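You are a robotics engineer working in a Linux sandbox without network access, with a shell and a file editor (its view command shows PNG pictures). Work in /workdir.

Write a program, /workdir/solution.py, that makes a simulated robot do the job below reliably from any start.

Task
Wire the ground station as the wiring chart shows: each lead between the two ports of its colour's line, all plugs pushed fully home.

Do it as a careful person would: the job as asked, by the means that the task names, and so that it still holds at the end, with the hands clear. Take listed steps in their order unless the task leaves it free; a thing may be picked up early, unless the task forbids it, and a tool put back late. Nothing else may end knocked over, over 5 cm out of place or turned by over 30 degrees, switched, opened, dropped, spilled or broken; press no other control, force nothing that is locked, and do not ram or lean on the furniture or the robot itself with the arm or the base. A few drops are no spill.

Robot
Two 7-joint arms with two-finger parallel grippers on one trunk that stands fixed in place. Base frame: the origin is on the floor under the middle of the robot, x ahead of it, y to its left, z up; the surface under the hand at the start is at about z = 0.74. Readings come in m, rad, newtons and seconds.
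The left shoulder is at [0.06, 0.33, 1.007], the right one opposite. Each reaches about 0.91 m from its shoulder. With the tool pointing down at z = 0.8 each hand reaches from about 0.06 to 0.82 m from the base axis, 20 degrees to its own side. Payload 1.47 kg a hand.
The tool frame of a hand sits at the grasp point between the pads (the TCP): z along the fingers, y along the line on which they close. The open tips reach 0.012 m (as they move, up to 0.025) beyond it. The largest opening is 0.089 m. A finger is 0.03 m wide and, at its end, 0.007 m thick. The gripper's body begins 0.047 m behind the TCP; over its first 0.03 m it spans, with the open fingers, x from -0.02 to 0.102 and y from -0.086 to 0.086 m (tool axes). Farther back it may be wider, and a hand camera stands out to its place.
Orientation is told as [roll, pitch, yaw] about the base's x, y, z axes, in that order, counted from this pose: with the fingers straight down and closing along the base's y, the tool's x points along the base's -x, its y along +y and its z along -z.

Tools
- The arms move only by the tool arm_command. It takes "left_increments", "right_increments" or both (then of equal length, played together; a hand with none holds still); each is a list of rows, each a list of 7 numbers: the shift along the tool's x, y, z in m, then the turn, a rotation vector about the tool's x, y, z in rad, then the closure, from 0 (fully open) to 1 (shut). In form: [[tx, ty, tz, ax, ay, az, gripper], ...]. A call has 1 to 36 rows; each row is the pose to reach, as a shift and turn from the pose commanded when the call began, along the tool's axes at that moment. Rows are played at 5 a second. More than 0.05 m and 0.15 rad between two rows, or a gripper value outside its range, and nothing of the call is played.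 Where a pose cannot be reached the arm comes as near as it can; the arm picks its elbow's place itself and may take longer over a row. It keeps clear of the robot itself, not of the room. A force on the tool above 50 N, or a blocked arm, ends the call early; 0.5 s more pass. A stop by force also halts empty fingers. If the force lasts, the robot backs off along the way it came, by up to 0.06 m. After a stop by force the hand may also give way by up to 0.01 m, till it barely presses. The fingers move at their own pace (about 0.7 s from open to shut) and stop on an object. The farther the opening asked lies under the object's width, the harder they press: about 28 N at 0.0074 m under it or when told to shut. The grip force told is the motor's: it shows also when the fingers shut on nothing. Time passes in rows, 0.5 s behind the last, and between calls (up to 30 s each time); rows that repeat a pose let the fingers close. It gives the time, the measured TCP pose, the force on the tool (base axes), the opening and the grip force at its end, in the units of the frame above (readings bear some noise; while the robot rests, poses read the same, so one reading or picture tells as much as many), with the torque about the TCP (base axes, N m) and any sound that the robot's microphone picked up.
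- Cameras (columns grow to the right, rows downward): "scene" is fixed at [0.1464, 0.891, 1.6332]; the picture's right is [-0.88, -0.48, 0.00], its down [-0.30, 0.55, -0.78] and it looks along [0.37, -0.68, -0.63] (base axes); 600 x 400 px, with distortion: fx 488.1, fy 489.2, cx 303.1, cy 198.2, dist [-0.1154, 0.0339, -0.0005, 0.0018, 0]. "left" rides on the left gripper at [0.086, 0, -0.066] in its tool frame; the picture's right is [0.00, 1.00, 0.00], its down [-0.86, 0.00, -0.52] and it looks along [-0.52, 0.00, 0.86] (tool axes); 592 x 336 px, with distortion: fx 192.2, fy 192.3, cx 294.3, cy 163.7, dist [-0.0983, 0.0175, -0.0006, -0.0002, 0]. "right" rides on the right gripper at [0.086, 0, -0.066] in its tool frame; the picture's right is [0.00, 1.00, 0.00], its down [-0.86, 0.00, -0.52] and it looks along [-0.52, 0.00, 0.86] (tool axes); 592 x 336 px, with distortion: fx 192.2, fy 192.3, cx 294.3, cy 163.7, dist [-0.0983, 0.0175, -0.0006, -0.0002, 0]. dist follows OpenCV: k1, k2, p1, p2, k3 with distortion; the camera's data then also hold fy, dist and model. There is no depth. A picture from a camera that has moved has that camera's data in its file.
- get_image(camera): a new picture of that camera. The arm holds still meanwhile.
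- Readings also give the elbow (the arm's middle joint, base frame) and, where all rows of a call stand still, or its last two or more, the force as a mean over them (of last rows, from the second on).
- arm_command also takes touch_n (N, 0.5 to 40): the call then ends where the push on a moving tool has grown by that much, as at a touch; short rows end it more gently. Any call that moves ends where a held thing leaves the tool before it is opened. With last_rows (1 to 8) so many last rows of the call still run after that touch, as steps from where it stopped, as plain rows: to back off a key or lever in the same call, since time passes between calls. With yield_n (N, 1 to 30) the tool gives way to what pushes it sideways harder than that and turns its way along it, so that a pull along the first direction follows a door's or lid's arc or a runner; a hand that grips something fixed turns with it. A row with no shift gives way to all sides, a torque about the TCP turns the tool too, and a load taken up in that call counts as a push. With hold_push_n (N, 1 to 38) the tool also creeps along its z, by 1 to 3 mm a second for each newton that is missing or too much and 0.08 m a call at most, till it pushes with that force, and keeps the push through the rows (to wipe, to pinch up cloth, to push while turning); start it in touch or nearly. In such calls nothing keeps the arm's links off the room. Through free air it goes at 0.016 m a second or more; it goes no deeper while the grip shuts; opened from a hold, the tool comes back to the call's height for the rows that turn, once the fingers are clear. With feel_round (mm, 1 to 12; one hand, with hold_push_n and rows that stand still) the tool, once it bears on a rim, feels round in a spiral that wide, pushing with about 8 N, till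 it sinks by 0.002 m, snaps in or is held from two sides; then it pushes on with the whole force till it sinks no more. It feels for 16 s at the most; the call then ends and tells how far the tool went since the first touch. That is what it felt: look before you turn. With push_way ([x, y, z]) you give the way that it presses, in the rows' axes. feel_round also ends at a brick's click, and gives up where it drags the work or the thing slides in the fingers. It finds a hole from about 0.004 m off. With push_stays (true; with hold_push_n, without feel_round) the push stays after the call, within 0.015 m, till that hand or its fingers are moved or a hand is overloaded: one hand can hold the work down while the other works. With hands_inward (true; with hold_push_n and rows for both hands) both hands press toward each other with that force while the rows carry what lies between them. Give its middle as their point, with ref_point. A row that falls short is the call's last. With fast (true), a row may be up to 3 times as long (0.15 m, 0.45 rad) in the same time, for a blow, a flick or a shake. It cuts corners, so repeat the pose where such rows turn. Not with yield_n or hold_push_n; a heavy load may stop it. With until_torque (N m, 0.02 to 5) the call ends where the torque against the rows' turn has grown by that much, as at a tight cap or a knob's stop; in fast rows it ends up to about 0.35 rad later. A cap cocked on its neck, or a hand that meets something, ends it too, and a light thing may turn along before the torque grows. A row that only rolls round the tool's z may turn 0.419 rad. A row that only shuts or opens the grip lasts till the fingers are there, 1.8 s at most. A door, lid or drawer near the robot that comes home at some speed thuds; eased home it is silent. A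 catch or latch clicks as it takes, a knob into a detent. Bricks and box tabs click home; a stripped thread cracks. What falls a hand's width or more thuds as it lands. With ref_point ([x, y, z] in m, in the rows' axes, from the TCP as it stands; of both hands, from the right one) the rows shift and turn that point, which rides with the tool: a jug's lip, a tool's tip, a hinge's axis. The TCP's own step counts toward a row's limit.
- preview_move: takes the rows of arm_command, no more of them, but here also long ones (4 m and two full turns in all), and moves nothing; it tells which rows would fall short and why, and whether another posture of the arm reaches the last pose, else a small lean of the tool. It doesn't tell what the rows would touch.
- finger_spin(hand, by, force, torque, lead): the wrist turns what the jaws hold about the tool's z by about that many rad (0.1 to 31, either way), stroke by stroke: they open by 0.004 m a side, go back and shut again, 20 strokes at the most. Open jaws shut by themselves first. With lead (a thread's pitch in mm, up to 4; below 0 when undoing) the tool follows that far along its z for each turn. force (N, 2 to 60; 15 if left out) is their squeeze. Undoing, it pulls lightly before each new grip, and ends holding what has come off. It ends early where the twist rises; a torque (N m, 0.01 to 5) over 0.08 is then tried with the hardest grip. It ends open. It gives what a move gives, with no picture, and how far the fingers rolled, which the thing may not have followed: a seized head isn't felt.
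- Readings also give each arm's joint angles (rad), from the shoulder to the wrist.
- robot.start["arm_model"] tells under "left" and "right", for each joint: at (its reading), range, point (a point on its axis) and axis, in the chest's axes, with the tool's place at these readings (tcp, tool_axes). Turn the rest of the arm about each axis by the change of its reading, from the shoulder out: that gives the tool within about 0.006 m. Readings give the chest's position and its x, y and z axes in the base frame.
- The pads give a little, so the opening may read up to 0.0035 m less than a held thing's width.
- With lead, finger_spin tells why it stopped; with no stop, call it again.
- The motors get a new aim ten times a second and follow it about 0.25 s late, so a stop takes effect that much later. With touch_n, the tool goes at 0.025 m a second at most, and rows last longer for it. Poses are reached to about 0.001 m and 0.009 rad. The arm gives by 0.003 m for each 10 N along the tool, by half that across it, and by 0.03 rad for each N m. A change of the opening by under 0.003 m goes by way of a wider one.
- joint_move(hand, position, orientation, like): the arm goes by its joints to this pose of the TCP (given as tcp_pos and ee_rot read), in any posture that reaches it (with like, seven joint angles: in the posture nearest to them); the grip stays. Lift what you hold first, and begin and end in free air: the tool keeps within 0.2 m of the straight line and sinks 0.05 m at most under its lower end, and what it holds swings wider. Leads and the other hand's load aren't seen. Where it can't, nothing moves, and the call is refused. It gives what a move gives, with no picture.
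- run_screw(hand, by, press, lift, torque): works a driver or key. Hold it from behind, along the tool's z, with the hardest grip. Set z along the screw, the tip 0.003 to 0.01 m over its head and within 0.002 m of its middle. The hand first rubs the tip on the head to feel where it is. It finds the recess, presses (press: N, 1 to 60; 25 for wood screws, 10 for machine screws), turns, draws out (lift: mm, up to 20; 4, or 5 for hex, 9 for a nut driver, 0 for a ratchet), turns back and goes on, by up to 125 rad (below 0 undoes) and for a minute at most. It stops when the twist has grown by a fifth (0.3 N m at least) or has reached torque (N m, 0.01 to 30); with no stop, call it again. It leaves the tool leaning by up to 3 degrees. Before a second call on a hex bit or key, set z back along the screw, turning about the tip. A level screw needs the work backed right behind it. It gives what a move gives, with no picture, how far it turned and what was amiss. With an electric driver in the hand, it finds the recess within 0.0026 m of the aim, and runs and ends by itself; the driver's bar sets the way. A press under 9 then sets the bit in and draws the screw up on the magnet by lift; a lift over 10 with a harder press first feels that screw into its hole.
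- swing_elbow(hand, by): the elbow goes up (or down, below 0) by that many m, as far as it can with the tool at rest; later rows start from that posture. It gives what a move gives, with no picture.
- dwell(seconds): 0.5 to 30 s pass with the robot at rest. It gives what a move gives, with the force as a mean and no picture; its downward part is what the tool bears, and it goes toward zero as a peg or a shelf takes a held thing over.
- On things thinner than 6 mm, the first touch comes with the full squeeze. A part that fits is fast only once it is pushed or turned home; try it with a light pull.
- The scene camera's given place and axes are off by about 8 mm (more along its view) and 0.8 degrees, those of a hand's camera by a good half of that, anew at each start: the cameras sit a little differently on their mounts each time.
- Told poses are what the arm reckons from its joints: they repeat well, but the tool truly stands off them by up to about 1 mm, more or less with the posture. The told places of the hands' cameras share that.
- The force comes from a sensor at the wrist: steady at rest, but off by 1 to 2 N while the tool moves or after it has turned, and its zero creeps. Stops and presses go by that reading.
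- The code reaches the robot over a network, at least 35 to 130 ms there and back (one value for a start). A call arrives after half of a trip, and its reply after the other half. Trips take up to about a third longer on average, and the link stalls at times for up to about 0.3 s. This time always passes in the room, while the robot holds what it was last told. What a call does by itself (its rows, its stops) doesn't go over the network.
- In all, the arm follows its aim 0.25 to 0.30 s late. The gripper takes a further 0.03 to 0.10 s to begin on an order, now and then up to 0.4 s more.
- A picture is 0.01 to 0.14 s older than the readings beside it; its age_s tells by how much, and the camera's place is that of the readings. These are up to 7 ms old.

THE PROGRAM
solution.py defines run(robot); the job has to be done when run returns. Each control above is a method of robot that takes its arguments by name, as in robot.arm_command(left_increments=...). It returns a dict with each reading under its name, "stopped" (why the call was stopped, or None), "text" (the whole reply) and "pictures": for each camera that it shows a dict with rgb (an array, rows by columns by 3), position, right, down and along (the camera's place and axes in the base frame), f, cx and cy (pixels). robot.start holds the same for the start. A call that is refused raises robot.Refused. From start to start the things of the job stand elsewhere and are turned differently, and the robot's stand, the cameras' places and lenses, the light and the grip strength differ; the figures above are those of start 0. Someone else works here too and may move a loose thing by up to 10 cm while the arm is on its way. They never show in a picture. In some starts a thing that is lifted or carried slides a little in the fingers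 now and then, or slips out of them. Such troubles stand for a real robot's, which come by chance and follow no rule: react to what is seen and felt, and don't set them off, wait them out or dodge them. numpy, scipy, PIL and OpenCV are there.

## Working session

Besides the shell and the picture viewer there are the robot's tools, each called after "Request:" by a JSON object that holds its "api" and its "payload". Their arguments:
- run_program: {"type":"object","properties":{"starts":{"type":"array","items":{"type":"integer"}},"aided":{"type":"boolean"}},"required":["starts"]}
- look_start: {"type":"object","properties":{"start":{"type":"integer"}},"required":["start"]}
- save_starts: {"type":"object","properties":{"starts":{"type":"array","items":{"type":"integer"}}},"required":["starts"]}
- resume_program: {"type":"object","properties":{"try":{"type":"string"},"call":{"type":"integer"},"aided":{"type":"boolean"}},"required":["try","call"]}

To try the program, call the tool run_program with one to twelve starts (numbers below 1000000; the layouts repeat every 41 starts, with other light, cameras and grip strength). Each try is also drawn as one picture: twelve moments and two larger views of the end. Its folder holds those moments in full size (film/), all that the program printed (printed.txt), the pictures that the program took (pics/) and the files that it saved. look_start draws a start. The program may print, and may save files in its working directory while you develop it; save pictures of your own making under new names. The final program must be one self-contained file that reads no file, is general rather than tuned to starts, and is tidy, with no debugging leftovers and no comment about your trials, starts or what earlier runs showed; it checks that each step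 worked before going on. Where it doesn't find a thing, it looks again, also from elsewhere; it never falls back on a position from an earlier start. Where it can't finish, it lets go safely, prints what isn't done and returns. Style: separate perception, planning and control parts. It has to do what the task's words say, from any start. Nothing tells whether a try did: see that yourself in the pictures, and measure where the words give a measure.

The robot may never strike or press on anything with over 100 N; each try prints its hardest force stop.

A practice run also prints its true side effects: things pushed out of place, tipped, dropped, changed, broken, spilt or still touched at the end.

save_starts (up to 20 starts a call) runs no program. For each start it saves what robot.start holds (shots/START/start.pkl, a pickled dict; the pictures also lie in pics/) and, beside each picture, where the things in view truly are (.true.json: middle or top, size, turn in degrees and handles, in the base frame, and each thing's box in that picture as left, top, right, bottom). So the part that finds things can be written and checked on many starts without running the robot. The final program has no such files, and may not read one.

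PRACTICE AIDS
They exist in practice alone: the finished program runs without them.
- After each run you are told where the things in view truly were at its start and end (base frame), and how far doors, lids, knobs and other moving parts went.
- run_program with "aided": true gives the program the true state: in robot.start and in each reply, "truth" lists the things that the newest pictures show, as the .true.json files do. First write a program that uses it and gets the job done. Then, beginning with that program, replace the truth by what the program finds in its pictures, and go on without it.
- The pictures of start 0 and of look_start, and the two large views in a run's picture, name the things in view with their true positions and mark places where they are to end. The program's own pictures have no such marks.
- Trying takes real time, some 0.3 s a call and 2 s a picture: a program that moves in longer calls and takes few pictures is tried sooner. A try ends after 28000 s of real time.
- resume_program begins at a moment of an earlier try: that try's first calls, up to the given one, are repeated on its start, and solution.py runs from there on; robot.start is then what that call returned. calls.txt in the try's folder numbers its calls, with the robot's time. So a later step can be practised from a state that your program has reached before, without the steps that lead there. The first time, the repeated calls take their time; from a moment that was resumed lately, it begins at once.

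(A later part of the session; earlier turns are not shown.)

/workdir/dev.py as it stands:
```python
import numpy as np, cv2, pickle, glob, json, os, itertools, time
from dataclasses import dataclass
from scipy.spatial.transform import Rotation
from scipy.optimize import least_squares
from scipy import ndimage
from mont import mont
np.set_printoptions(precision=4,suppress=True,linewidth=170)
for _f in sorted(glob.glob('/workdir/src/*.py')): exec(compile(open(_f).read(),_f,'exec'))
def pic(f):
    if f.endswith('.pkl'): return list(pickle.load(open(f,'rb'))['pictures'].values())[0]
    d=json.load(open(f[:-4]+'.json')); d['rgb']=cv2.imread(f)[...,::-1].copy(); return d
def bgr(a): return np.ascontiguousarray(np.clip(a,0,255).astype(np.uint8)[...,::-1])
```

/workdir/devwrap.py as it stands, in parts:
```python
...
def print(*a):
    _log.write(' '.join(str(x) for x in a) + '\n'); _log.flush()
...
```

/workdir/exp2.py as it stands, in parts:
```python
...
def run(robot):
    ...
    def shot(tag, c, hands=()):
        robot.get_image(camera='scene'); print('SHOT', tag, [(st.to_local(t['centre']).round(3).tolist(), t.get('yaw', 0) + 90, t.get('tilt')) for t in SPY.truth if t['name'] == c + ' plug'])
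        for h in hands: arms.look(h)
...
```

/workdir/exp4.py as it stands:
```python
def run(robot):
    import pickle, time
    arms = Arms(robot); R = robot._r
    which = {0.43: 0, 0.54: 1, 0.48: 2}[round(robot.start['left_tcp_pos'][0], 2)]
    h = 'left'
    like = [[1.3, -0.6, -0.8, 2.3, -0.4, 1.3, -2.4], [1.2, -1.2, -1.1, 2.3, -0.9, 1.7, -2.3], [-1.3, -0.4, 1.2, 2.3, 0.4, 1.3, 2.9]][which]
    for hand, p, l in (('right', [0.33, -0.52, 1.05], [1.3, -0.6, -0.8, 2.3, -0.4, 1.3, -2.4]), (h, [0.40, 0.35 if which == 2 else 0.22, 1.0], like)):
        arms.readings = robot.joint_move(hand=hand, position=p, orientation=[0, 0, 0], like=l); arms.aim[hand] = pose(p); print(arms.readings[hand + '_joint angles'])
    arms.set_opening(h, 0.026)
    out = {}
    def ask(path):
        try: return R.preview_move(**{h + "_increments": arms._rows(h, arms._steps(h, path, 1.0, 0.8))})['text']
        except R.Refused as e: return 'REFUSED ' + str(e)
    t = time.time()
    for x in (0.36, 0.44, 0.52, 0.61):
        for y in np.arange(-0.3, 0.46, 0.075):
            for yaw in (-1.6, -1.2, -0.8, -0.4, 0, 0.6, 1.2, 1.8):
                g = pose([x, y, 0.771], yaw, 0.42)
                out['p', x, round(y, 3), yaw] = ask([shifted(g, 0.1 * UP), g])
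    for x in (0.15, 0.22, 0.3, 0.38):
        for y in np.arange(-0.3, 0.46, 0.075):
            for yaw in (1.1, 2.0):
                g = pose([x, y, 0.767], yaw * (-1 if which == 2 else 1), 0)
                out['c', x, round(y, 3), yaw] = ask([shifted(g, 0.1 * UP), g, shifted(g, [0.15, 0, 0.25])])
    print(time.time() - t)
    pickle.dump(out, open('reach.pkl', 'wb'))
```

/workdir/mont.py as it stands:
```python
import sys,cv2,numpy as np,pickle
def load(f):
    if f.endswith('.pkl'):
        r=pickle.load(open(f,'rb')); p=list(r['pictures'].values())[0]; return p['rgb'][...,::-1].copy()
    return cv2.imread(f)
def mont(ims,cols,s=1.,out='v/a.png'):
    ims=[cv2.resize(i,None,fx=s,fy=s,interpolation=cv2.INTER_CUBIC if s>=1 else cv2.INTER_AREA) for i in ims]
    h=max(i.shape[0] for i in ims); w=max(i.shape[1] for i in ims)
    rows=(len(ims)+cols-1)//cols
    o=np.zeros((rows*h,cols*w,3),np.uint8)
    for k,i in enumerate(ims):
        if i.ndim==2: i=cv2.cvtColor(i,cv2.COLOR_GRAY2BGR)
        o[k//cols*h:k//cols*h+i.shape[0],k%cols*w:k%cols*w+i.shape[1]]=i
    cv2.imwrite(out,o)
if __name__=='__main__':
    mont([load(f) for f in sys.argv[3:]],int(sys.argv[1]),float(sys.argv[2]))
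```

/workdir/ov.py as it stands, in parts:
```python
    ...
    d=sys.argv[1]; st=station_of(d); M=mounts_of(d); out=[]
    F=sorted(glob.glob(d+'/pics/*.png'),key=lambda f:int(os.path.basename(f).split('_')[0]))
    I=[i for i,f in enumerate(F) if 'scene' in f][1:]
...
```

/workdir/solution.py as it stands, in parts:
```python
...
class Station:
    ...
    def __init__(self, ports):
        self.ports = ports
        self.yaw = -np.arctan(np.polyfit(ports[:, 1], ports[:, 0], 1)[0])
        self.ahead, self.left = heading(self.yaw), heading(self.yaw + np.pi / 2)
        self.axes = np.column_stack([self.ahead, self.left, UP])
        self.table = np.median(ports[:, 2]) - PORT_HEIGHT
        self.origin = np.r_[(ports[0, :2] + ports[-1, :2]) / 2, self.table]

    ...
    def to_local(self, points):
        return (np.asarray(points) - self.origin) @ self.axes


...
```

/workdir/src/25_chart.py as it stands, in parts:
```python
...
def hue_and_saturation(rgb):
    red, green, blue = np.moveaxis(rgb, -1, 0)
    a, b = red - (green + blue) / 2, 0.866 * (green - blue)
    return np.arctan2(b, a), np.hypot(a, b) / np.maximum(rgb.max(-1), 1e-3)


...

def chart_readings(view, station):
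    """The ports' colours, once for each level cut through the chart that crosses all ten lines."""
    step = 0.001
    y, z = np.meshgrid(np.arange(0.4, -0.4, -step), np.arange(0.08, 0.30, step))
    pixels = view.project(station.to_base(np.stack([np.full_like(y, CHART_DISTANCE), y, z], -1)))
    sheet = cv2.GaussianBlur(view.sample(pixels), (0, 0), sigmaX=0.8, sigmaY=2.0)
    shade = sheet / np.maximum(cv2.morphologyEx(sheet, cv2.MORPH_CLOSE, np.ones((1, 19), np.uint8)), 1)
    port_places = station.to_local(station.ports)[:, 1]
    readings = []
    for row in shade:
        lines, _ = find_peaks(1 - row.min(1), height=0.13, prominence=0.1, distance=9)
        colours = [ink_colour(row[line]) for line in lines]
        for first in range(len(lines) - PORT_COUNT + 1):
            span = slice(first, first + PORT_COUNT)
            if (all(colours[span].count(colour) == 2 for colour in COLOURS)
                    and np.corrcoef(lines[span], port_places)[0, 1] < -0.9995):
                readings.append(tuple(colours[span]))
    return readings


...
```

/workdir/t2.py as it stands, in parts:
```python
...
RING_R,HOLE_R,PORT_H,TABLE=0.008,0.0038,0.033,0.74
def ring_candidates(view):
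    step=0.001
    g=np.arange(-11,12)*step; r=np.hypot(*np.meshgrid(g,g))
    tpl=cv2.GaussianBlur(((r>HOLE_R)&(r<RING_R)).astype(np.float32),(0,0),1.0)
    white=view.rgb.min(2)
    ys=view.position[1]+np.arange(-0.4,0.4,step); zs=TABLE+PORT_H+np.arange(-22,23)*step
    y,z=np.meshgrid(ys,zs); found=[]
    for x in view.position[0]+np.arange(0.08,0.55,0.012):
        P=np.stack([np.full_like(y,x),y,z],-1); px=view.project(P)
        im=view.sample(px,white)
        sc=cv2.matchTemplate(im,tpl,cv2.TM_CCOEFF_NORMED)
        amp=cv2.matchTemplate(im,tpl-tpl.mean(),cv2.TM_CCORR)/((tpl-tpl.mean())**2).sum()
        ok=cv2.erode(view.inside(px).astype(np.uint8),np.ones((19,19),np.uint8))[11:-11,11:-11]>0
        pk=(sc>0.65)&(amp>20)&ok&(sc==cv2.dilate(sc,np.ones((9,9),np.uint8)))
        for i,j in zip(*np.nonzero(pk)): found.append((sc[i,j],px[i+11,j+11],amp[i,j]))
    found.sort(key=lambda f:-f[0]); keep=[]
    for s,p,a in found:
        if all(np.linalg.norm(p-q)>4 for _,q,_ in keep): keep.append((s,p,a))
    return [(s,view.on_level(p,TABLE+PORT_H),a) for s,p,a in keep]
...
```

```bash
cd /workdir && cat > src/00_head.py <<'E'
"""Wires the ground station: reads the chart, then plugs each lead into the ports of its colour.

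Once the ports are found, all places are told in the station's frame: its origin lies on the table
under the middle of the row of ports, x points into the ports, y to the left and z up.
"""

from collections import Counter
from dataclasses import dataclass, field
from itertools import combinations, permutations, product

import cv2
import numpy as np
from scipy.optimize import least_squares
from scipy.signal import find_peaks
from scipy.sparse.csgraph import dijkstra
from scipy.spatial import cKDTree
from scipy.spatial.transform import Rotation

# The equipment, in metres.
TOLD_TABLE = 0.74
MAT_DEPTH, MAT_HALF_WIDTH = 0.33, 0.33
PORT_COUNT, PORT_HEIGHT = 10, 0.034
RING_RADIUS, HOLE_RADIUS = 0.008, 0.0038
DEVICE_HEIGHT = 0.17
CHART_DISTANCE = 0.24
BODY_LENGTH, BODY_WIDTH = 0.030, 0.012
CABLE_LENGTH, CABLE_RADIUS = 0.37, 0.002
COLOURS = ("red", "yellow", "green", "blue", "black")
HUES = {"red": -0.02, "yellow": 0.98, "green": 2.34, "blue": -2.41}
PIN_LENGTH = {"red": 0.010, "blue": 0.010, "black": 0.010, "yellow": 0.014, "green": 0.014}

# The robot.
HANDS = ("left", "right")
SIDE = {"left": 1.0, "right": -1.0}
OTHER = {"left": "right", "right": "left"}
SHOULDER = np.array([0.06, 0.33, 1.007])
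FULL_OPENING, WORK_OPENING = 0.0888, 0.023
FINGER_REACH, FINGER_HALF_WIDTH, FINGER_THICKNESS = 0.0255, 0.015, 0.007
E
cat > src/10_geometry.py <<'E'
# ============================================================================ geometry

AHEAD, LEFT, UP = np.eye(3)
FINGERS_DOWN = np.diag([-1.0, 1.0, -1.0])


def length(vectors):
    return np.linalg.norm(vectors, axis=-1)


def unit(vectors):
    return vectors / np.maximum(length(vectors), 1e-12)[..., None]


def wrapped(angle):
    return (angle + np.pi) % (2 * np.pi) - np.pi


def heading(yaw):
    return np.array([np.cos(yaw), np.sin(yaw), 0.0])


def bearing(vector):
    return np.arctan2(vector[1], vector[0])


def attitude(angles):
    """The axes, as columns, of something turned by [yaw, tilt, roll]; tilt raises its front."""
    return Rotation.from_euler("ZYX", np.asarray(angles) * [1, -1, 1]).as_matrix()


def pose(position, yaw=0.0, tilt=0.0, roll=0.0):
    """A pose. A tool's fingers point down and, by tilt, ahead along yaw."""
    return np.array([*position, yaw, tilt, roll], float)


def tool_axes(tool):
    return attitude(tool[..., 3:]) @ FINGERS_DOWN


def shifted(tool, shift):
    return tool + np.r_[shift, 0, 0, 0]


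def at_height(tool, height):
    return shifted(tool, (height - tool[2]) * UP)


def pose_carrying(offset, point, yaw, tilt):
    """The tool pose that brings the point at offset (tool axes) to point."""
    tool = pose(point, yaw, tilt)
    return shifted(tool, -tool_axes(tool) @ offset)


def distances(points, others):
    """How far each point lies from the nearest of the others."""
    return cKDTree(others).query(points)[0] if len(others) else np.full(np.shape(points)[:-1], np.inf)


def resampled(line, count):
    """So many points, evenly spaced along a line through the given ones."""
    run = np.r_[0, np.cumsum(length(np.diff(line, axis=0)))]
    return np.column_stack([np.interp(np.linspace(0, run[-1], count), run, axis) for axis in np.transpose(line)])


def main_direction(points):
    return np.linalg.svd(points - points.mean(0), full_matrices=False)[2][0]


class Frame:
    """A level frame, given by its origin and yaw in the robot's base frame."""

    def __init__(self, origin=(0, 0, 0), yaw=0.0):
        self.origin, self.yaw, self.axes = np.array(origin, float), yaw, attitude([yaw, 0, 0])

    def to_base(self, points):
        return self.origin + np.asarray(points) @ self.axes.T

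    def from_base(self, points):
        return (np.asarray(points) - self.origin) @ self.axes


class View:
    """A hand camera's picture; mount is the camera's offset (shift, turn) from its told place."""

    def __init__(self, picture, tool, frame, mount):
        self.rgb = np.asarray(picture["rgb"], np.float32)
        self.tool = tool
        self.focal = np.array([picture["f"], picture.get("fy", picture["f"])])
        self.centre = np.array([picture["cx"], picture["cy"]])
        self.dist = np.array(picture.get("dist", np.zeros(5)), float)
        axes = np.column_stack([picture["right"], picture["down"], picture["along"]])
        self.told_axes = frame.axes.T @ Rotation.from_matrix(axes).as_matrix()
        self.told_position = frame.from_base(picture["position"])
        self.remount(mount)

    def remount(self, mount):
        self.position = self.told_position + self.told_axes @ mount[:3]
        self.axes = self.told_axes @ Rotation.from_rotvec(mount[3:]).as_matrix()

    def _distorted(self, flat):
        k1, k2, p1, p2, k3 = self.dist
        x, y = flat[..., 0], flat[..., 1]
        r2 = x * x + y * y
        gain = 1 + r2 * (k1 + r2 * (k2 + r2 * k3))
        return np.stack([x * gain + 2 * p1 * x * y + p2 * (r2 + 2 * x * x),
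                         y * gain + p1 * (r2 + 2 * y * y) + 2 * p2 * x * y], -1)

    def project(self, points):
        local = (np.asarray(points) - self.position) @ self.axes
        flat = np.clip(local[..., :2] / np.maximum(local[..., 2:], 1e-6), -3, 3)
        return self._distorted(flat) * self.focal + self.centre

    def rays(self, pixels):
        seen = (np.asarray(pixels, float) - self.centre) / self.focal
        flat = seen.copy()
        for _ in range(20):
            flat += 0.9 * (seen - self._distorted(flat))
        return unit(np.concatenate([flat, np.ones_like(flat[..., :1])], -1) @ self.axes.T)

    def on_level(self, pixels, height):
        rays = self.rays(pixels)
        return self.position + rays * (height - self.position[2]) / np.minimum(rays[..., 2:], -1e-3)

    def pixel_size(self, points):
        return (points - self.position) @ self.axes[:, 2] / self.focal[0]

    def inside(self, pixels):
        return ((pixels >= 0) & (pixels <= np.array(self.rgb.shape[1::-1]) - 1)).all(-1)


def sample(image, pixels, outside=0.0):
    """The values of an image at an array of pixels, which has at least two axes besides the last."""
    table = pixels.reshape(len(pixels), -1, 2).astype(np.float32)
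    values = cv2.remap(image, table, None, cv2.INTER_LINEAR, borderValue=[outside] * 4)
    return values.reshape(pixels.shape[:-1] + image.shape[2:])
E
cat > src/20_ports.py <<'E'
# ============================================================================ perception: ports


def ring_template(step):
    ticks = np.arange(-round(0.011 / step), round(0.011 / step) + 1) * step
    radius = np.hypot(*np.meshgrid(ticks, ticks))
    ring = ((radius > HOLE_RADIUS) & (radius < RING_RADIUS)).astype(np.float32)
    return cv2.GaussianBlur(ring, (0, 0), 0.0009 / step)


def ring_near(view, point):
    """The pixel of the ring's middle near point, seen on an upright plane; None if there is no ring."""
    step, slack = 0.00025, 16
    template = ring_template(step)
    ticks = np.arange(-(len(template) // 2) - slack, len(template) // 2 + slack + 1) * step
    across, up = np.meshgrid(ticks, ticks)
    pixels = view.project(point + across[..., None] * LEFT + up[..., None] * UP)
    if not view.inside(pixels).all():
        return None
    score = cv2.matchTemplate(sample(view.rgb.min(2), pixels), template, cv2.TM_CCOEFF_NORMED)
    row, column = np.unravel_index(score.argmax(), score.shape)
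    if score[row, column] < 0.85 or min(row, column) == 0 or max(row, column) == 2 * slack:
        return None

    def summit(before, at, after):
        return 0.5 * (before - after) / min(before - 2 * at + after, -1e-9)

    return view.project(point + (column - slack + summit(*score[row, column - 1:column + 2])) * step * LEFT
                        + (row - slack + summit(*score[row - 1:row + 2, column])) * step * UP)


def find_rings(view):
    """Rough places, in the base frame, of the white port rings that face the view."""
    step, level = 0.001, TOLD_TABLE + PORT_HEIGHT
    template = ring_template(step)
    half = len(template) // 2
    whiteness = view.rgb.min(2)
    found = []
    for distance in np.arange(0.1, 0.55, 0.012):
        y, z = np.meshgrid(np.arange(-0.85 * distance, 0.85 * distance, step), level + np.arange(-18, 19) * step)
        pixels = view.project(view.position * [1, 1, 0] + np.stack([np.full_like(y, distance), y, z], -1))
        score = cv2.matchTemplate(sample(whiteness, pixels), template, cv2.TM_CCOEFF_NORMED)
        whole = cv2.erode(view.inside(pixels).astype(np.uint8), np.ones(template.shape, np.uint8))
        peaks = (score > 0.85) & (score == cv2.dilate(score, np.ones((9, 9), np.uint8)))
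        for row, column in np.argwhere(peaks & (whole[half:-half, half:-half] > 0)):
            found.append((score[row, column], pixels[row + half, column + half]))
    kept = []
    for _, pixel in sorted(found, key=lambda item: -item[0]):
        if all(length(pixel - other) > 5 for other in kept):
            kept.append(pixel)
    return [view.on_level(pixel, level) for pixel in kept]


def ring_row(places, least):
    """The rings that were sighted at least so often, as a row from left to right."""
    if not places:
        return np.empty((0, 3))
    places = np.array(sorted(places, key=lambda place: -place[1]))
    places = places[np.abs(places[:, 0] - np.sort(places[:, 0])[len(places) // 2]) < 0.04]
    groups = np.split(places, np.nonzero(-np.diff(places[:, 1]) > 0.016)[0] + 1)
    return np.array([np.median(group, 0) for group in groups if len(group) >= least]).reshape(-1, 3)


def adjust_bundle(sightings, ports):
    """Fits both cameras' mounts and the ports to sightings: (hand, view, {port number: rough place})."""

    def unpacked(values):
        return dict(zip(HANDS, values[:12].reshape(2, 6))), values[12:].reshape(-1, 3)

    def misfit(values):
        mounts, row = unpacked(values)
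        line = np.polyval(np.polyfit(row[:, 1], row[:, 0], 1), row[:, 1])
        errors = [values[:12] * 25, (row[:, 0] - line) * 1000, (row[:, 2] - row[:, 2].mean()) * 1000]
        for hand, view, pixels in measured:
            view.remount(mounts[hand])
            errors.append((view.project(row[list(pixels)]) - np.reshape(list(pixels.values()), (-1, 2))).ravel())
        return np.concatenate(errors)

    measured = []
    for hand, view, places in sightings:
        pixels = {number: ring_near(view, place) for number, place in places.items()}
        measured.append((hand, view, {number: pixel for number, pixel in pixels.items() if pixel is not None}))
    values = least_squares(misfit, np.r_[np.zeros(12), ports.ravel()], x_scale=0.001, loss="soft_l1",
                           f_scale=0.4, max_nfev=40).x
    return *unpacked(values), np.median(np.abs(misfit(values)))


def measure_ports(rings):
    """The cameras' mounts and the ports, from (hand, view, rough ring places) of many views; or None."""
    ports = ring_row([place for _, _, places in rings for place in places], 2)
    if len(ports) != PORT_COUNT:
        return None
    sightings = [(hand, view, {number: place for place in places for number, port in enumerate(ports)
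                               if length((place - port) * [0.4, 1, 1]) < 0.016}) for hand, view, places in rings]
    _, ports, _ = adjust_bundle(sightings, ports)
    mounts, ports, error = adjust_bundle([(hand, view, dict(enumerate(ports))) for hand, view, _ in rings], ports)
    print("bundle error", error)  #DEV
    return (mounts, ports) if error < 0.3 else None


def station_frame(ports):
    middle = (ports[0] + ports[-1]) / 2
    return Frame([*middle[:2], np.median(ports[:, 2]) - PORT_HEIGHT], bearing(ports[0] - ports[-1]) - np.pi / 2)
E
python3 - <<'E'
s=open('/workdir/src/25_chart.py').read()
s=s.replace("def chart_readings(view, station):","def chart_readings(view, ports):").replace("view.project(station.to_base(np.stack([np.full_like(y, CHART_DISTANCE), y, z], -1)))","view.project(np.stack([np.full_like(y, CHART_DISTANCE), y, z], -1))").replace("view.sample(pixels)","sample(view.rgb, pixels)").replace("    port_places = station.to_local(station.ports)[:, 1]\n","").replace("port_places","ports[:, 1]")
open('/workdir/src/25_chart.py','w').write(s)
E
cat > src/30_leads.py <<'E'
# ============================================================================ perception: leads

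GRIPPER_OUTLINE = np.array([(x, side * y, z) for side in (1, -1) for x, y, z in (
    (0.017, 0.024, 0.028), (0.017, 0.043, -0.014), (0.022, 0.066, -0.045), (0.022, 0.06, -0.075))])


@dataclass
class Plug:
    """A loose plug: the pose of its body's middle, heading toward the pin."""
    pose: np.ndarray
    likeness: float

    def along(self, distance):
        return self.pose[:3] + np.multiply.outer(distance, attitude(self.pose[3:])[:, 0])


class Sight:
    """What one view shows of the leads. Its maps hold NaN where it cannot tell."""

    def __init__(self, view):
        self.view = view
        rows, columns = view.rgb.shape[:2]
        coarse = np.stack(np.meshgrid(np.arange(1.5, columns, 4), np.arange(1.5, rows, 4)), -1)
        table = cv2.resize(view.on_level(coarse, 0.0), (columns, rows))
        gripper = view.project(view.tool[:3] + GRIPPER_OUTLINE @ tool_axes(view.tool).T)
        usable = ((table[..., 0] < -0.002) & (length(table - view.position) < 0.42)).astype(np.uint8)
        usable = cv2.fillConvexPoly(usable, cv2.convexHull(gripper.astype(np.int32)), 0) > 0
        mat = usable & (table[..., 0] > -MAT_DEPTH) & (np.abs(table[..., 1]) < MAT_HALF_WIDTH)
        strengths = self._strengths(np.median(view.rgb[mat], 0) if mat.any() else view.rgb.mean((0, 1)))
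        self.strength, self.inwardness = {}, {}
        for colour, strength in strengths.items():
            covered = np.any([strengths[other] > 0.5 for other in HUES if other != colour], 0) & (strength < 0.5)
            self.strength[colour] = np.where(usable, strength, np.nan)
            self.inwardness[colour] = np.where(usable & ~covered, self._inwardness(strength), np.nan)

    def _strengths(self, white):
        """For each colour, how clearly each pixel shows something narrow of that colour."""
        view = self.view
        span = int(view.focal[0] * 0.03 / view.position[2]) | 1
        kernel = np.ones((span, span), np.uint8)
        shade = cv2.GaussianBlur(view.rgb, (0, 0), 0.6) / white
        hue, saturation = hue_and_saturation(shade + 0.05)
        strengths = {}
        for colour, middle in HUES.items():
            strength = saturation * np.clip((0.62 - np.abs(wrapped(hue - middle))) / 0.3, 0, 1)
            strengths[colour] = (strength - cv2.morphologyEx(strength, cv2.MORPH_OPEN, kernel, iterations=2)) / 0.56
        value = shade.mean(2)
        fingers = [[(FINGER_HALF_WIDTH, side * (WORK_OPENING / 2 + 0.006), z) for side in (1, -1)]
                   for z in np.linspace(-0.015, 0.005, 9)]
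        black = np.median(sample(value, view.project(view.tool[:3] + fingers @ tool_axes(view.tool).T)))
        ground = cv2.morphologyEx(cv2.GaussianBlur(value, (0, 0), 1.5), cv2.MORPH_CLOSE, kernel)
        darkness = np.clip((ground - value) / np.maximum(ground - black, 0.15), 0, 1.15)
        strengths["black"] = darkness ** 2 * np.clip((0.25 - saturation) / 0.1, 0, 1)
        return strengths

    @staticmethod
    def _inwardness(strength):
        """How many pixels deep each pixel lies inside an outline; below zero outside."""
        inside = (cv2.resize(strength, None, fx=2, fy=2) > 0.5).astype(np.uint8)
        inward, outward = (cv2.distanceTransform(mask, cv2.DIST_L2, 5).clip(0.5, 60) for mask in (inside, 1 - inside))
        return cv2.resize(inward - outward, None, fx=0.5, fy=0.5, interpolation=cv2.INTER_AREA) / 2

    def strength_at(self, colour, points):
        return sample(self.strength[colour], self.view.project(points), np.nan)

    def inwardness_at(self, colour, points):
        return sample(self.inwardness[colour], self.view.project(points), np.nan) * self.view.pixel_size(points)


def known_mean(values, axis=None):
    return np.nansum(values, axis) / np.maximum(np.isfinite(values).sum(axis), 1)


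def find_beads(sights, colour):
    """Balls [x, y, z, radius] that fill what is seen of a colour; the other views give each its height."""
    heights = np.arange(-0.03, 0.047, 0.002)
    lying = np.abs(heights - 0.004) < 0.003
    found = [np.empty((0, 5))]
    for sight in sights:
        inwardness = np.nan_to_num(sight.inwardness[colour])
        ridge = (inwardness > 0.1) & (inwardness > cv2.dilate(inwardness, np.ones((3, 3), np.uint8)) - 0.4)
        if not ridge.any():
            continue
        points = sight.view.on_level(np.argwhere(ridge)[:, None, ::-1], heights[:, None])
        radii = inwardness[ridge][:, None] * sight.view.pixel_size(points)
        support = np.zeros_like(radii)
        for other in sights:
            if other is not sight:
                agreement = (other.inwardness_at(colour, points) + 0.0007) / (radii + 0.0007)
                nearness = np.minimum(sight.view.pixel_size(points) / other.view.pixel_size(points), 1) ** 2
                support += np.nan_to_num(np.clip(agreement, -1.2, 1.1)) * nearness
        allowed = support > np.where(lying, -0.1, 0.5)
        score = np.where(allowed, support - 15 * np.abs(heights - radii), -np.inf)
        best = np.dstack([points, radii, score])[np.arange(len(score)), score.argmax(1)]
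        found.append(best[allowed.any(1)])
    beads = np.concatenate(found)
    beads = beads[np.argsort(-beads[:, 4])]
    return beads[np.unique(np.round(beads[:, :3] / [0.0015, 0.0015, 0.02]), axis=0, return_index=True)[1], :4]


def body_edges():
    """Points on the edges of a plug's body, each with its edge's direction and its two faces' normals."""
    half = np.array([BODY_LENGTH, BODY_WIDTH, BODY_WIDTH]) / 2
    edges = []
    for axis, one, two in product(range(3), (1, -1), (1, -1)):
        direction, first, second = np.roll(np.eye(3), -axis, 0) * [[1], [one], [two]]
        for share in np.linspace(-0.8, 0.8, 6) if axis == 0 else (-0.65, 0, 0.65):
            edges.append([(first + second + share * direction) * half, direction, first, second])
    return np.transpose(edges, (1, 0, 2))


def outline_strengths(sight, colour, poses, reach):
    """The colour's strength so many pixels inside and outside the outlines of bodies at these poses."""
    points, directions, first, second = body_edges()[:, None] @ np.swapaxes(attitude(poses[:, 3:]), 1, 2)
    points = points + poses[:, None, :3]
    rays = points - sight.view.position
    on_outline = (first * rays).sum(-1) * (second * rays).sum(-1) < 0
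    outward = unit(np.cross(directions, rays))
    outward *= (np.sign((outward * (first + second)).sum(-1)) * sight.view.pixel_size(points))[..., None]
    return [np.where(on_outline, sight.strength_at(colour, points + step * outward), np.nan)
            for step in (0.3 - reach, 0.3 + reach)]


def fit_body(sights, colour, guess):
    """The pose of a plug's body whose outline has the most contrast in the views, by a narrowing search."""
    random = np.random.default_rng(0)
    middle, spread = guess, np.diag([0.003, 0.003, 0.002, 0.25, 0.08, 0.08]) ** 2
    for reach in np.linspace(2.4, 1.3, 12):
        poses = random.multivariate_normal(middle, spread, 160)
        sunk = BODY_WIDTH / 2 + np.abs(np.sin(poses[:, 4:])) @ [BODY_LENGTH / 2, BODY_WIDTH / 2] - poses[:, 2]
        score = -20 * np.maximum(sunk - 0.0005, 0) - 0.1 * np.abs(poses[:, 4:]).sum(1)
        for sight in sights:
            inside, outside = outline_strengths(sight, colour, poses, reach)
            score += np.nansum(inside - outside, 1) / (24 * len(sights))
        best = poses[np.argsort(-score)[:24]]
        middle, spread = best.mean(0), 0.25 * spread + 0.75 * (best - middle).T @ (best - middle) / len(best)
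    return middle


def fit_plug(sights, colour, guess):
    """The plug near a guessed pose; its back is the end that the cable leaves."""
    sights = [sight for sight in sights if np.isfinite(sight.strength_at(colour, guess[None, None, :3]))]
    sights = sorted(sights, key=lambda sight: length(sight.view.position - guess[:3]))[:3]
    if not sights:
        return Plug(guess, 0.0)
    plug = Plug(fit_body(sights, colour, guess), 0.0)
    ends = plug.along(np.outer([1, -1], np.linspace(0.021, 0.031, 6)))
    front, back = known_mean([sight.strength_at(colour, ends) for sight in sights], (0, 2))
    if front > back:
        plug.pose[3:] = wrapped(plug.pose[3:] * [1, -1, -1] + [np.pi, 0, 0])
    outlines = np.array([outline_strengths(sight, colour, plug.pose[None], 2.2) for sight in sights])
    plug.likeness = known_mean(np.minimum(outlines[:, 0], 1) - outlines[:, 1])
    return plug


def find_plugs(sights, colour, beads):
    """The loose plugs among the thick beads, the most convincing first."""
    thick = beads[(beads[:, 3] > 0.0042) & (beads[:, 2] > -0.003), :3]
    plugs = []
    for _ in range(5):
        if len(thick) < 4:
            break
        crowd = thick[max(cKDTree(thick).query_ball_point(thick, 0.014), key=len)]
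        guess = pose(crowd.mean(0), bearing(main_direction(crowd[:, :2])))
        plug = fit_plug(sights, colour, guess)
        print("   candidate", colour, len(crowd), plug.pose, round(plug.likeness, 2))  #DEV
        plugs.append(plug)
        thick = thick[distances(thick, np.r_[crowd, plug.along(np.linspace(-0.025, 0.015, 9))]) > 0.005]
    kept = []
    for plug in sorted(plugs, key=lambda plug: -plug.likeness):
        if plug.likeness > 0.35 and all(length(plug.pose[:3] - other.pose[:3]) > 0.01 for other in kept):
            kept.append(plug)
    return kept
E
cat > scenes.py <<'E'
from dev import *
import sys
def logval(d,key):
    for l in open(d+'/log.txt'):
        if l.startswith(key+' '): return eval(l[len(key)+1:])
def load_run(d):
    F=sorted(glob.glob(d+'/pics/*.png'),key=lambda f:int(os.path.basename(f).split('_')[0]))
    F=[f for f in F if not os.path.basename(f).startswith('000_')]
    out=[];last=None
    for l in map(json.loads,open(d+'/truth.jsonl')):
        if 'left_tcp_pos' in l: last=l
        if l['call']=='get_image' and len(out)<len(F):
            h=l['kw']['camera']; r=dict(n=l['n'],hand=h,file=F[len(out)],truth=l.get('truth'))
            if h!='scene':
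                ro,pi,ya=last[h+'_ee_rot']; r.update(tool=pose(last[h+'_tcp_pos'],ya,-pi,ro),width=last[h+'_width'])
            out.append(r)
    return out
class Run:
    def __init__(s,d):
        d=s.d=d if '/' in d else 'runs/'+d; s.R=load_run(d); s.N={r['n']:r for r in s.R}
        P=logval(d,'ports')
        if P is None: s.frame=Frame(); s.M={h:np.zeros(6) for h in HANDS}
        else:
            s.frame=station_frame(np.array(P)); s.ports=s.frame.from_base(P); s.M={k:np.array(v) for k,v in logval(d,'mounts').items()}
    def view(s,r):
        t=r['tool'].copy(); t[:3]=s.frame.from_base(t[:3]); t[3]-=s.frame.yaw
        return View(pic(r['file']),t,s.frame,s.M[r['hand']])
    def truth(s,rs):
        out=[]
        for r in rs:
            for t in r['truth'] or []:
                if 'plug' in t['name'] and 'yaw' in t:
                    c=t['name'].split()[0]; a=[wrapped(np.radians(t['yaw']+90)),np.radians(t.get('tilt',0)-90),0]
                    p=pose(s.frame.from_base(t['centre'])-attitude(a)[:,0]*PIN_LENGTH[c]/2,*a)
                    if all(length(p[:3]-q[:3])>0.003 for _,q in out): out.append((c,p))
        return out
PAL=dict(zip(COLOURS,[(0,0,255),(0,220,255),(0,200,0),(255,60,0),(0,0,0)]))
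class Top:
    def __init__(s,res=0.001,x=(0.02,-0.42),y=(0.4,-0.4),views=()):
        s.res,s.x,s.y=res,x[0],y[0]
        Y,X=np.meshgrid(np.arange(y[0],y[1],-res),np.arange(x[0],x[1],-res)); P=np.stack([X,Y,0*X+0.004],-1); acc=np.full(P.shape,190e-9);W=np.full(X.shape,1e-9)
        for v in views:
            px=v.project(P); w=(v.inside(px)&(px[...,1]<176+np.maximum(abs(px[...,0]-294)-50,0)*0.7))/(length(P-v.position)/0.4)**30
            acc=acc+sample(v.rgb,px)*w[...,None]; W=W+w
        s.im=bgr(acc/W[...,None])
    def px(s,p): return (int(round((s.y-p[1])/s.res)),int(round((s.x-p[0])/s.res)))
    def beads(s,B,c):
        for b in B:
            cv2.circle(s.im,s.px(b),max(int(b[3]/s.res),1),PAL[c],-1 if b[2]<0.010 else 1)
    def line(s,P,col,w=1): cv2.polylines(s.im,[np.array([s.px(p) for p in P])],False,col,w,cv2.LINE_AA)
    def plug(s,p,col=(255,255,255)):
        s.line(p[:3]+np.array([(-15,6,0),(15,6,0),(15,0,0),(27,0,0),(15,0,0),(15,-6,0),(-15,-6,0),(-15,6,0)])/1000@attitude(p[3:]).T,col)
    def text(s,t,p=None,col=(255,255,255)): cv2.putText(s.im,str(t),(2,14) if p is None else s.px(p),0,0.45,col,1,cv2.LINE_AA)
def perr(c,p,T):
    q=[q for k,q in T if k==c]
    if not q: return None
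    q=min(q,key=lambda q:length(q[:3]-p[:3])); return np.r_[(p[:3]-q[:3])@attitude([q[3],0,0])*1000,np.degrees(wrapped(p[3:5]-q[3:5])),np.degrees(q[4])]
E
cat > t6.py <<'E'
from scenes import *
import dev
np.set_printoptions(precision=1)
dev.print=lambda *a:None
ims=[]
for s in (10,14,16):
    r=Run(f'010_start{s}'); t=time.time(); S=[Sight(r.view(x)) for x in r.R[12:20]]; T=r.truth(r.R[12:20]); t1=time.time()
    a=Top(views=[x.view for x in S]); b=Top()
    for c in COLOURS:
        B=find_beads(S,c); b.beads(B,c); P=find_plugs(S,c,B)
        for p in P: b.plug(p.pose)
        print(s,c,len(B),*[f'{p.likeness:.2f} {perr(c,p.pose,T)}' for p in P])
    print(t1-t,time.time()-t1); ims+=[a.im,b.im]
mont(ims,2)
E
python3 t6.py
```

```text
10 red 728 0.81 [-0.7  0.5 -0.4  0.6 -0.2  0. ] 0.80 [ 0.2  0.6 -0.4  0.4 -0.2  0. ] 0.49 [ 112.2  441.8   10.6 -152.3  -22.5    0. ] 0.39 [-45.7 516.3  -0.5 177.    0.    0. ]
10 yellow 817 0.74 [ 0.2  1.  -0.3 -0.9 -0.2  0. ] 0.74 [-0.1  0.5 -0.4 -0.8 -0.2  0. ]
10 green 525 0.70 [-1.7  0.4 -0.4  2.5 -0.1  0. ] 0.66 [-0.9  1.1  0.4 -0.2 -0.   0. ]
10 blue 613 0.70 [-0.8  0.9 -0.4 -2.6 -0.1  0. ] 0.56 [-365.4  633.3    3.3  -55.2    0.     0. ] 0.56 [-0.5  0.8 -0.5 -0.5 -0.   0. ] 0.52 [-415.9  634.     2.1 -137.4   -4.1    0. ]
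10 black 2036 0.70 [-262.8 -149.2    0.6  -81.9   -0.     0. ] 0.68 [-0.6  1.6 -1.9 -2.4 -0.1  0. ] 0.68 [-0.4  1.9 -2.1 -0.2 -0.   0. ] 0.62 [-280.6  -19.8    0.8  -82.3   -0.4    0. ] 0.60 [-285.8   19.5    1.2   97.1    0.1    0. ]
1.148146390914917 2.7726056575775146
14 red 748 0.84 [-0.9 -0.1  0.6 -1.5 -0.1  0. ] 0.82 [-0.5 -0.2  0.3 -0.7 -0.3  0. ] 0.58 [ 145.6  456.2    0.6 -141.5    0.     0. ]
14 yellow 743 0.78 [-0.2  0.5  0.9 -1.4 -2.   0. ] 0.72 [-0.5  0.3  0.5  0.7 -1.9  0. ]
14 green 446 0.62 [-1.5 -0.8  0.4  3.3 -1.2  0. ] 0.61 [-1.3 -0.4  0.8  1.8 -0.3  0. ]
14 blue 667 0.82 [-0.  -0.4  0.3 -0.  -0.6  0. ] 0.80 [-0.6 -0.2  0.1 -1.9 -0.7  0. ] 0.60 [ -54.   846.2    1.7 -179.4   -1.5    0. ] 0.57 [-15.  812.5   3.9 -95.    4.    0. ]
14 black 2229 0.69 [-137.1 -494.5    1.2  -75.3    0.2    0. ] 0.68 [-146.7 -458.5    1.1  104.3   -0.2    0. ] 0.62 [ 0.2  0.3 -0.4 -0.1  1.1 -1. ] 0.59 [-259.9  -36.7    1.7  -75.6   -1.2    0. ] 0.36 [-320.2  294.4    5.3 -177.    -9.5   -1. ]
0.8206615447998047 2.228398084640503
16 red 732 0.82 [-0.2  0.4 -0.1  0.4 -0.6  0. ] 0.73 [-0.1  0.4 -0.  -0.  -0.1  0. ] 0.55 [124.5 477.5  -0.2  48.4  -0.1   0. ]
16 yellow 649 0.82 [ 0.   0.3 -0.1 -0.8 -0.   0. ] 0.81 [ 0.3  0.1  0.  -0.2 -0.   0. ]
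16 green 482 0.58 [-0.1  0.7 -0.4  1.2  0.   0. ] 0.58 [-0.1  0.3 -0.4  1.7 -0.2  0. ]
16 blue 709 0.77 [ 0.1  0.3 -0.5 -2.6 -0.1  0. ] 0.76 [ 0.2  0.1 -0.5 -2.3 -0.1  0. ] 0.67 [-456.  -177.6    1.3  -17.1   -0.     0. ] 0.63 [102.9 804.7   4.7 165.2  -0.4   0. ] 0.50 [140.  772.3   0.6  74.6  -1.1   0. ]
16 black 2142 0.72 [ -75.3 -368.8    2.3   82.4   -0.9    0. ] 0.69 [-315.9 -210.     0.7   91.5    0.1    0. ] 0.66 [-0.1  1.2 -2.3  1.4 -0.1  0. ] 0.63 [-326.8   19.4    1.4  -87.6    0.2    0. ] 0.53 [-0.9  1.5 -1.  -4.5 -0.1  0. ]
0.808356761932373 2.2019712924957275
```

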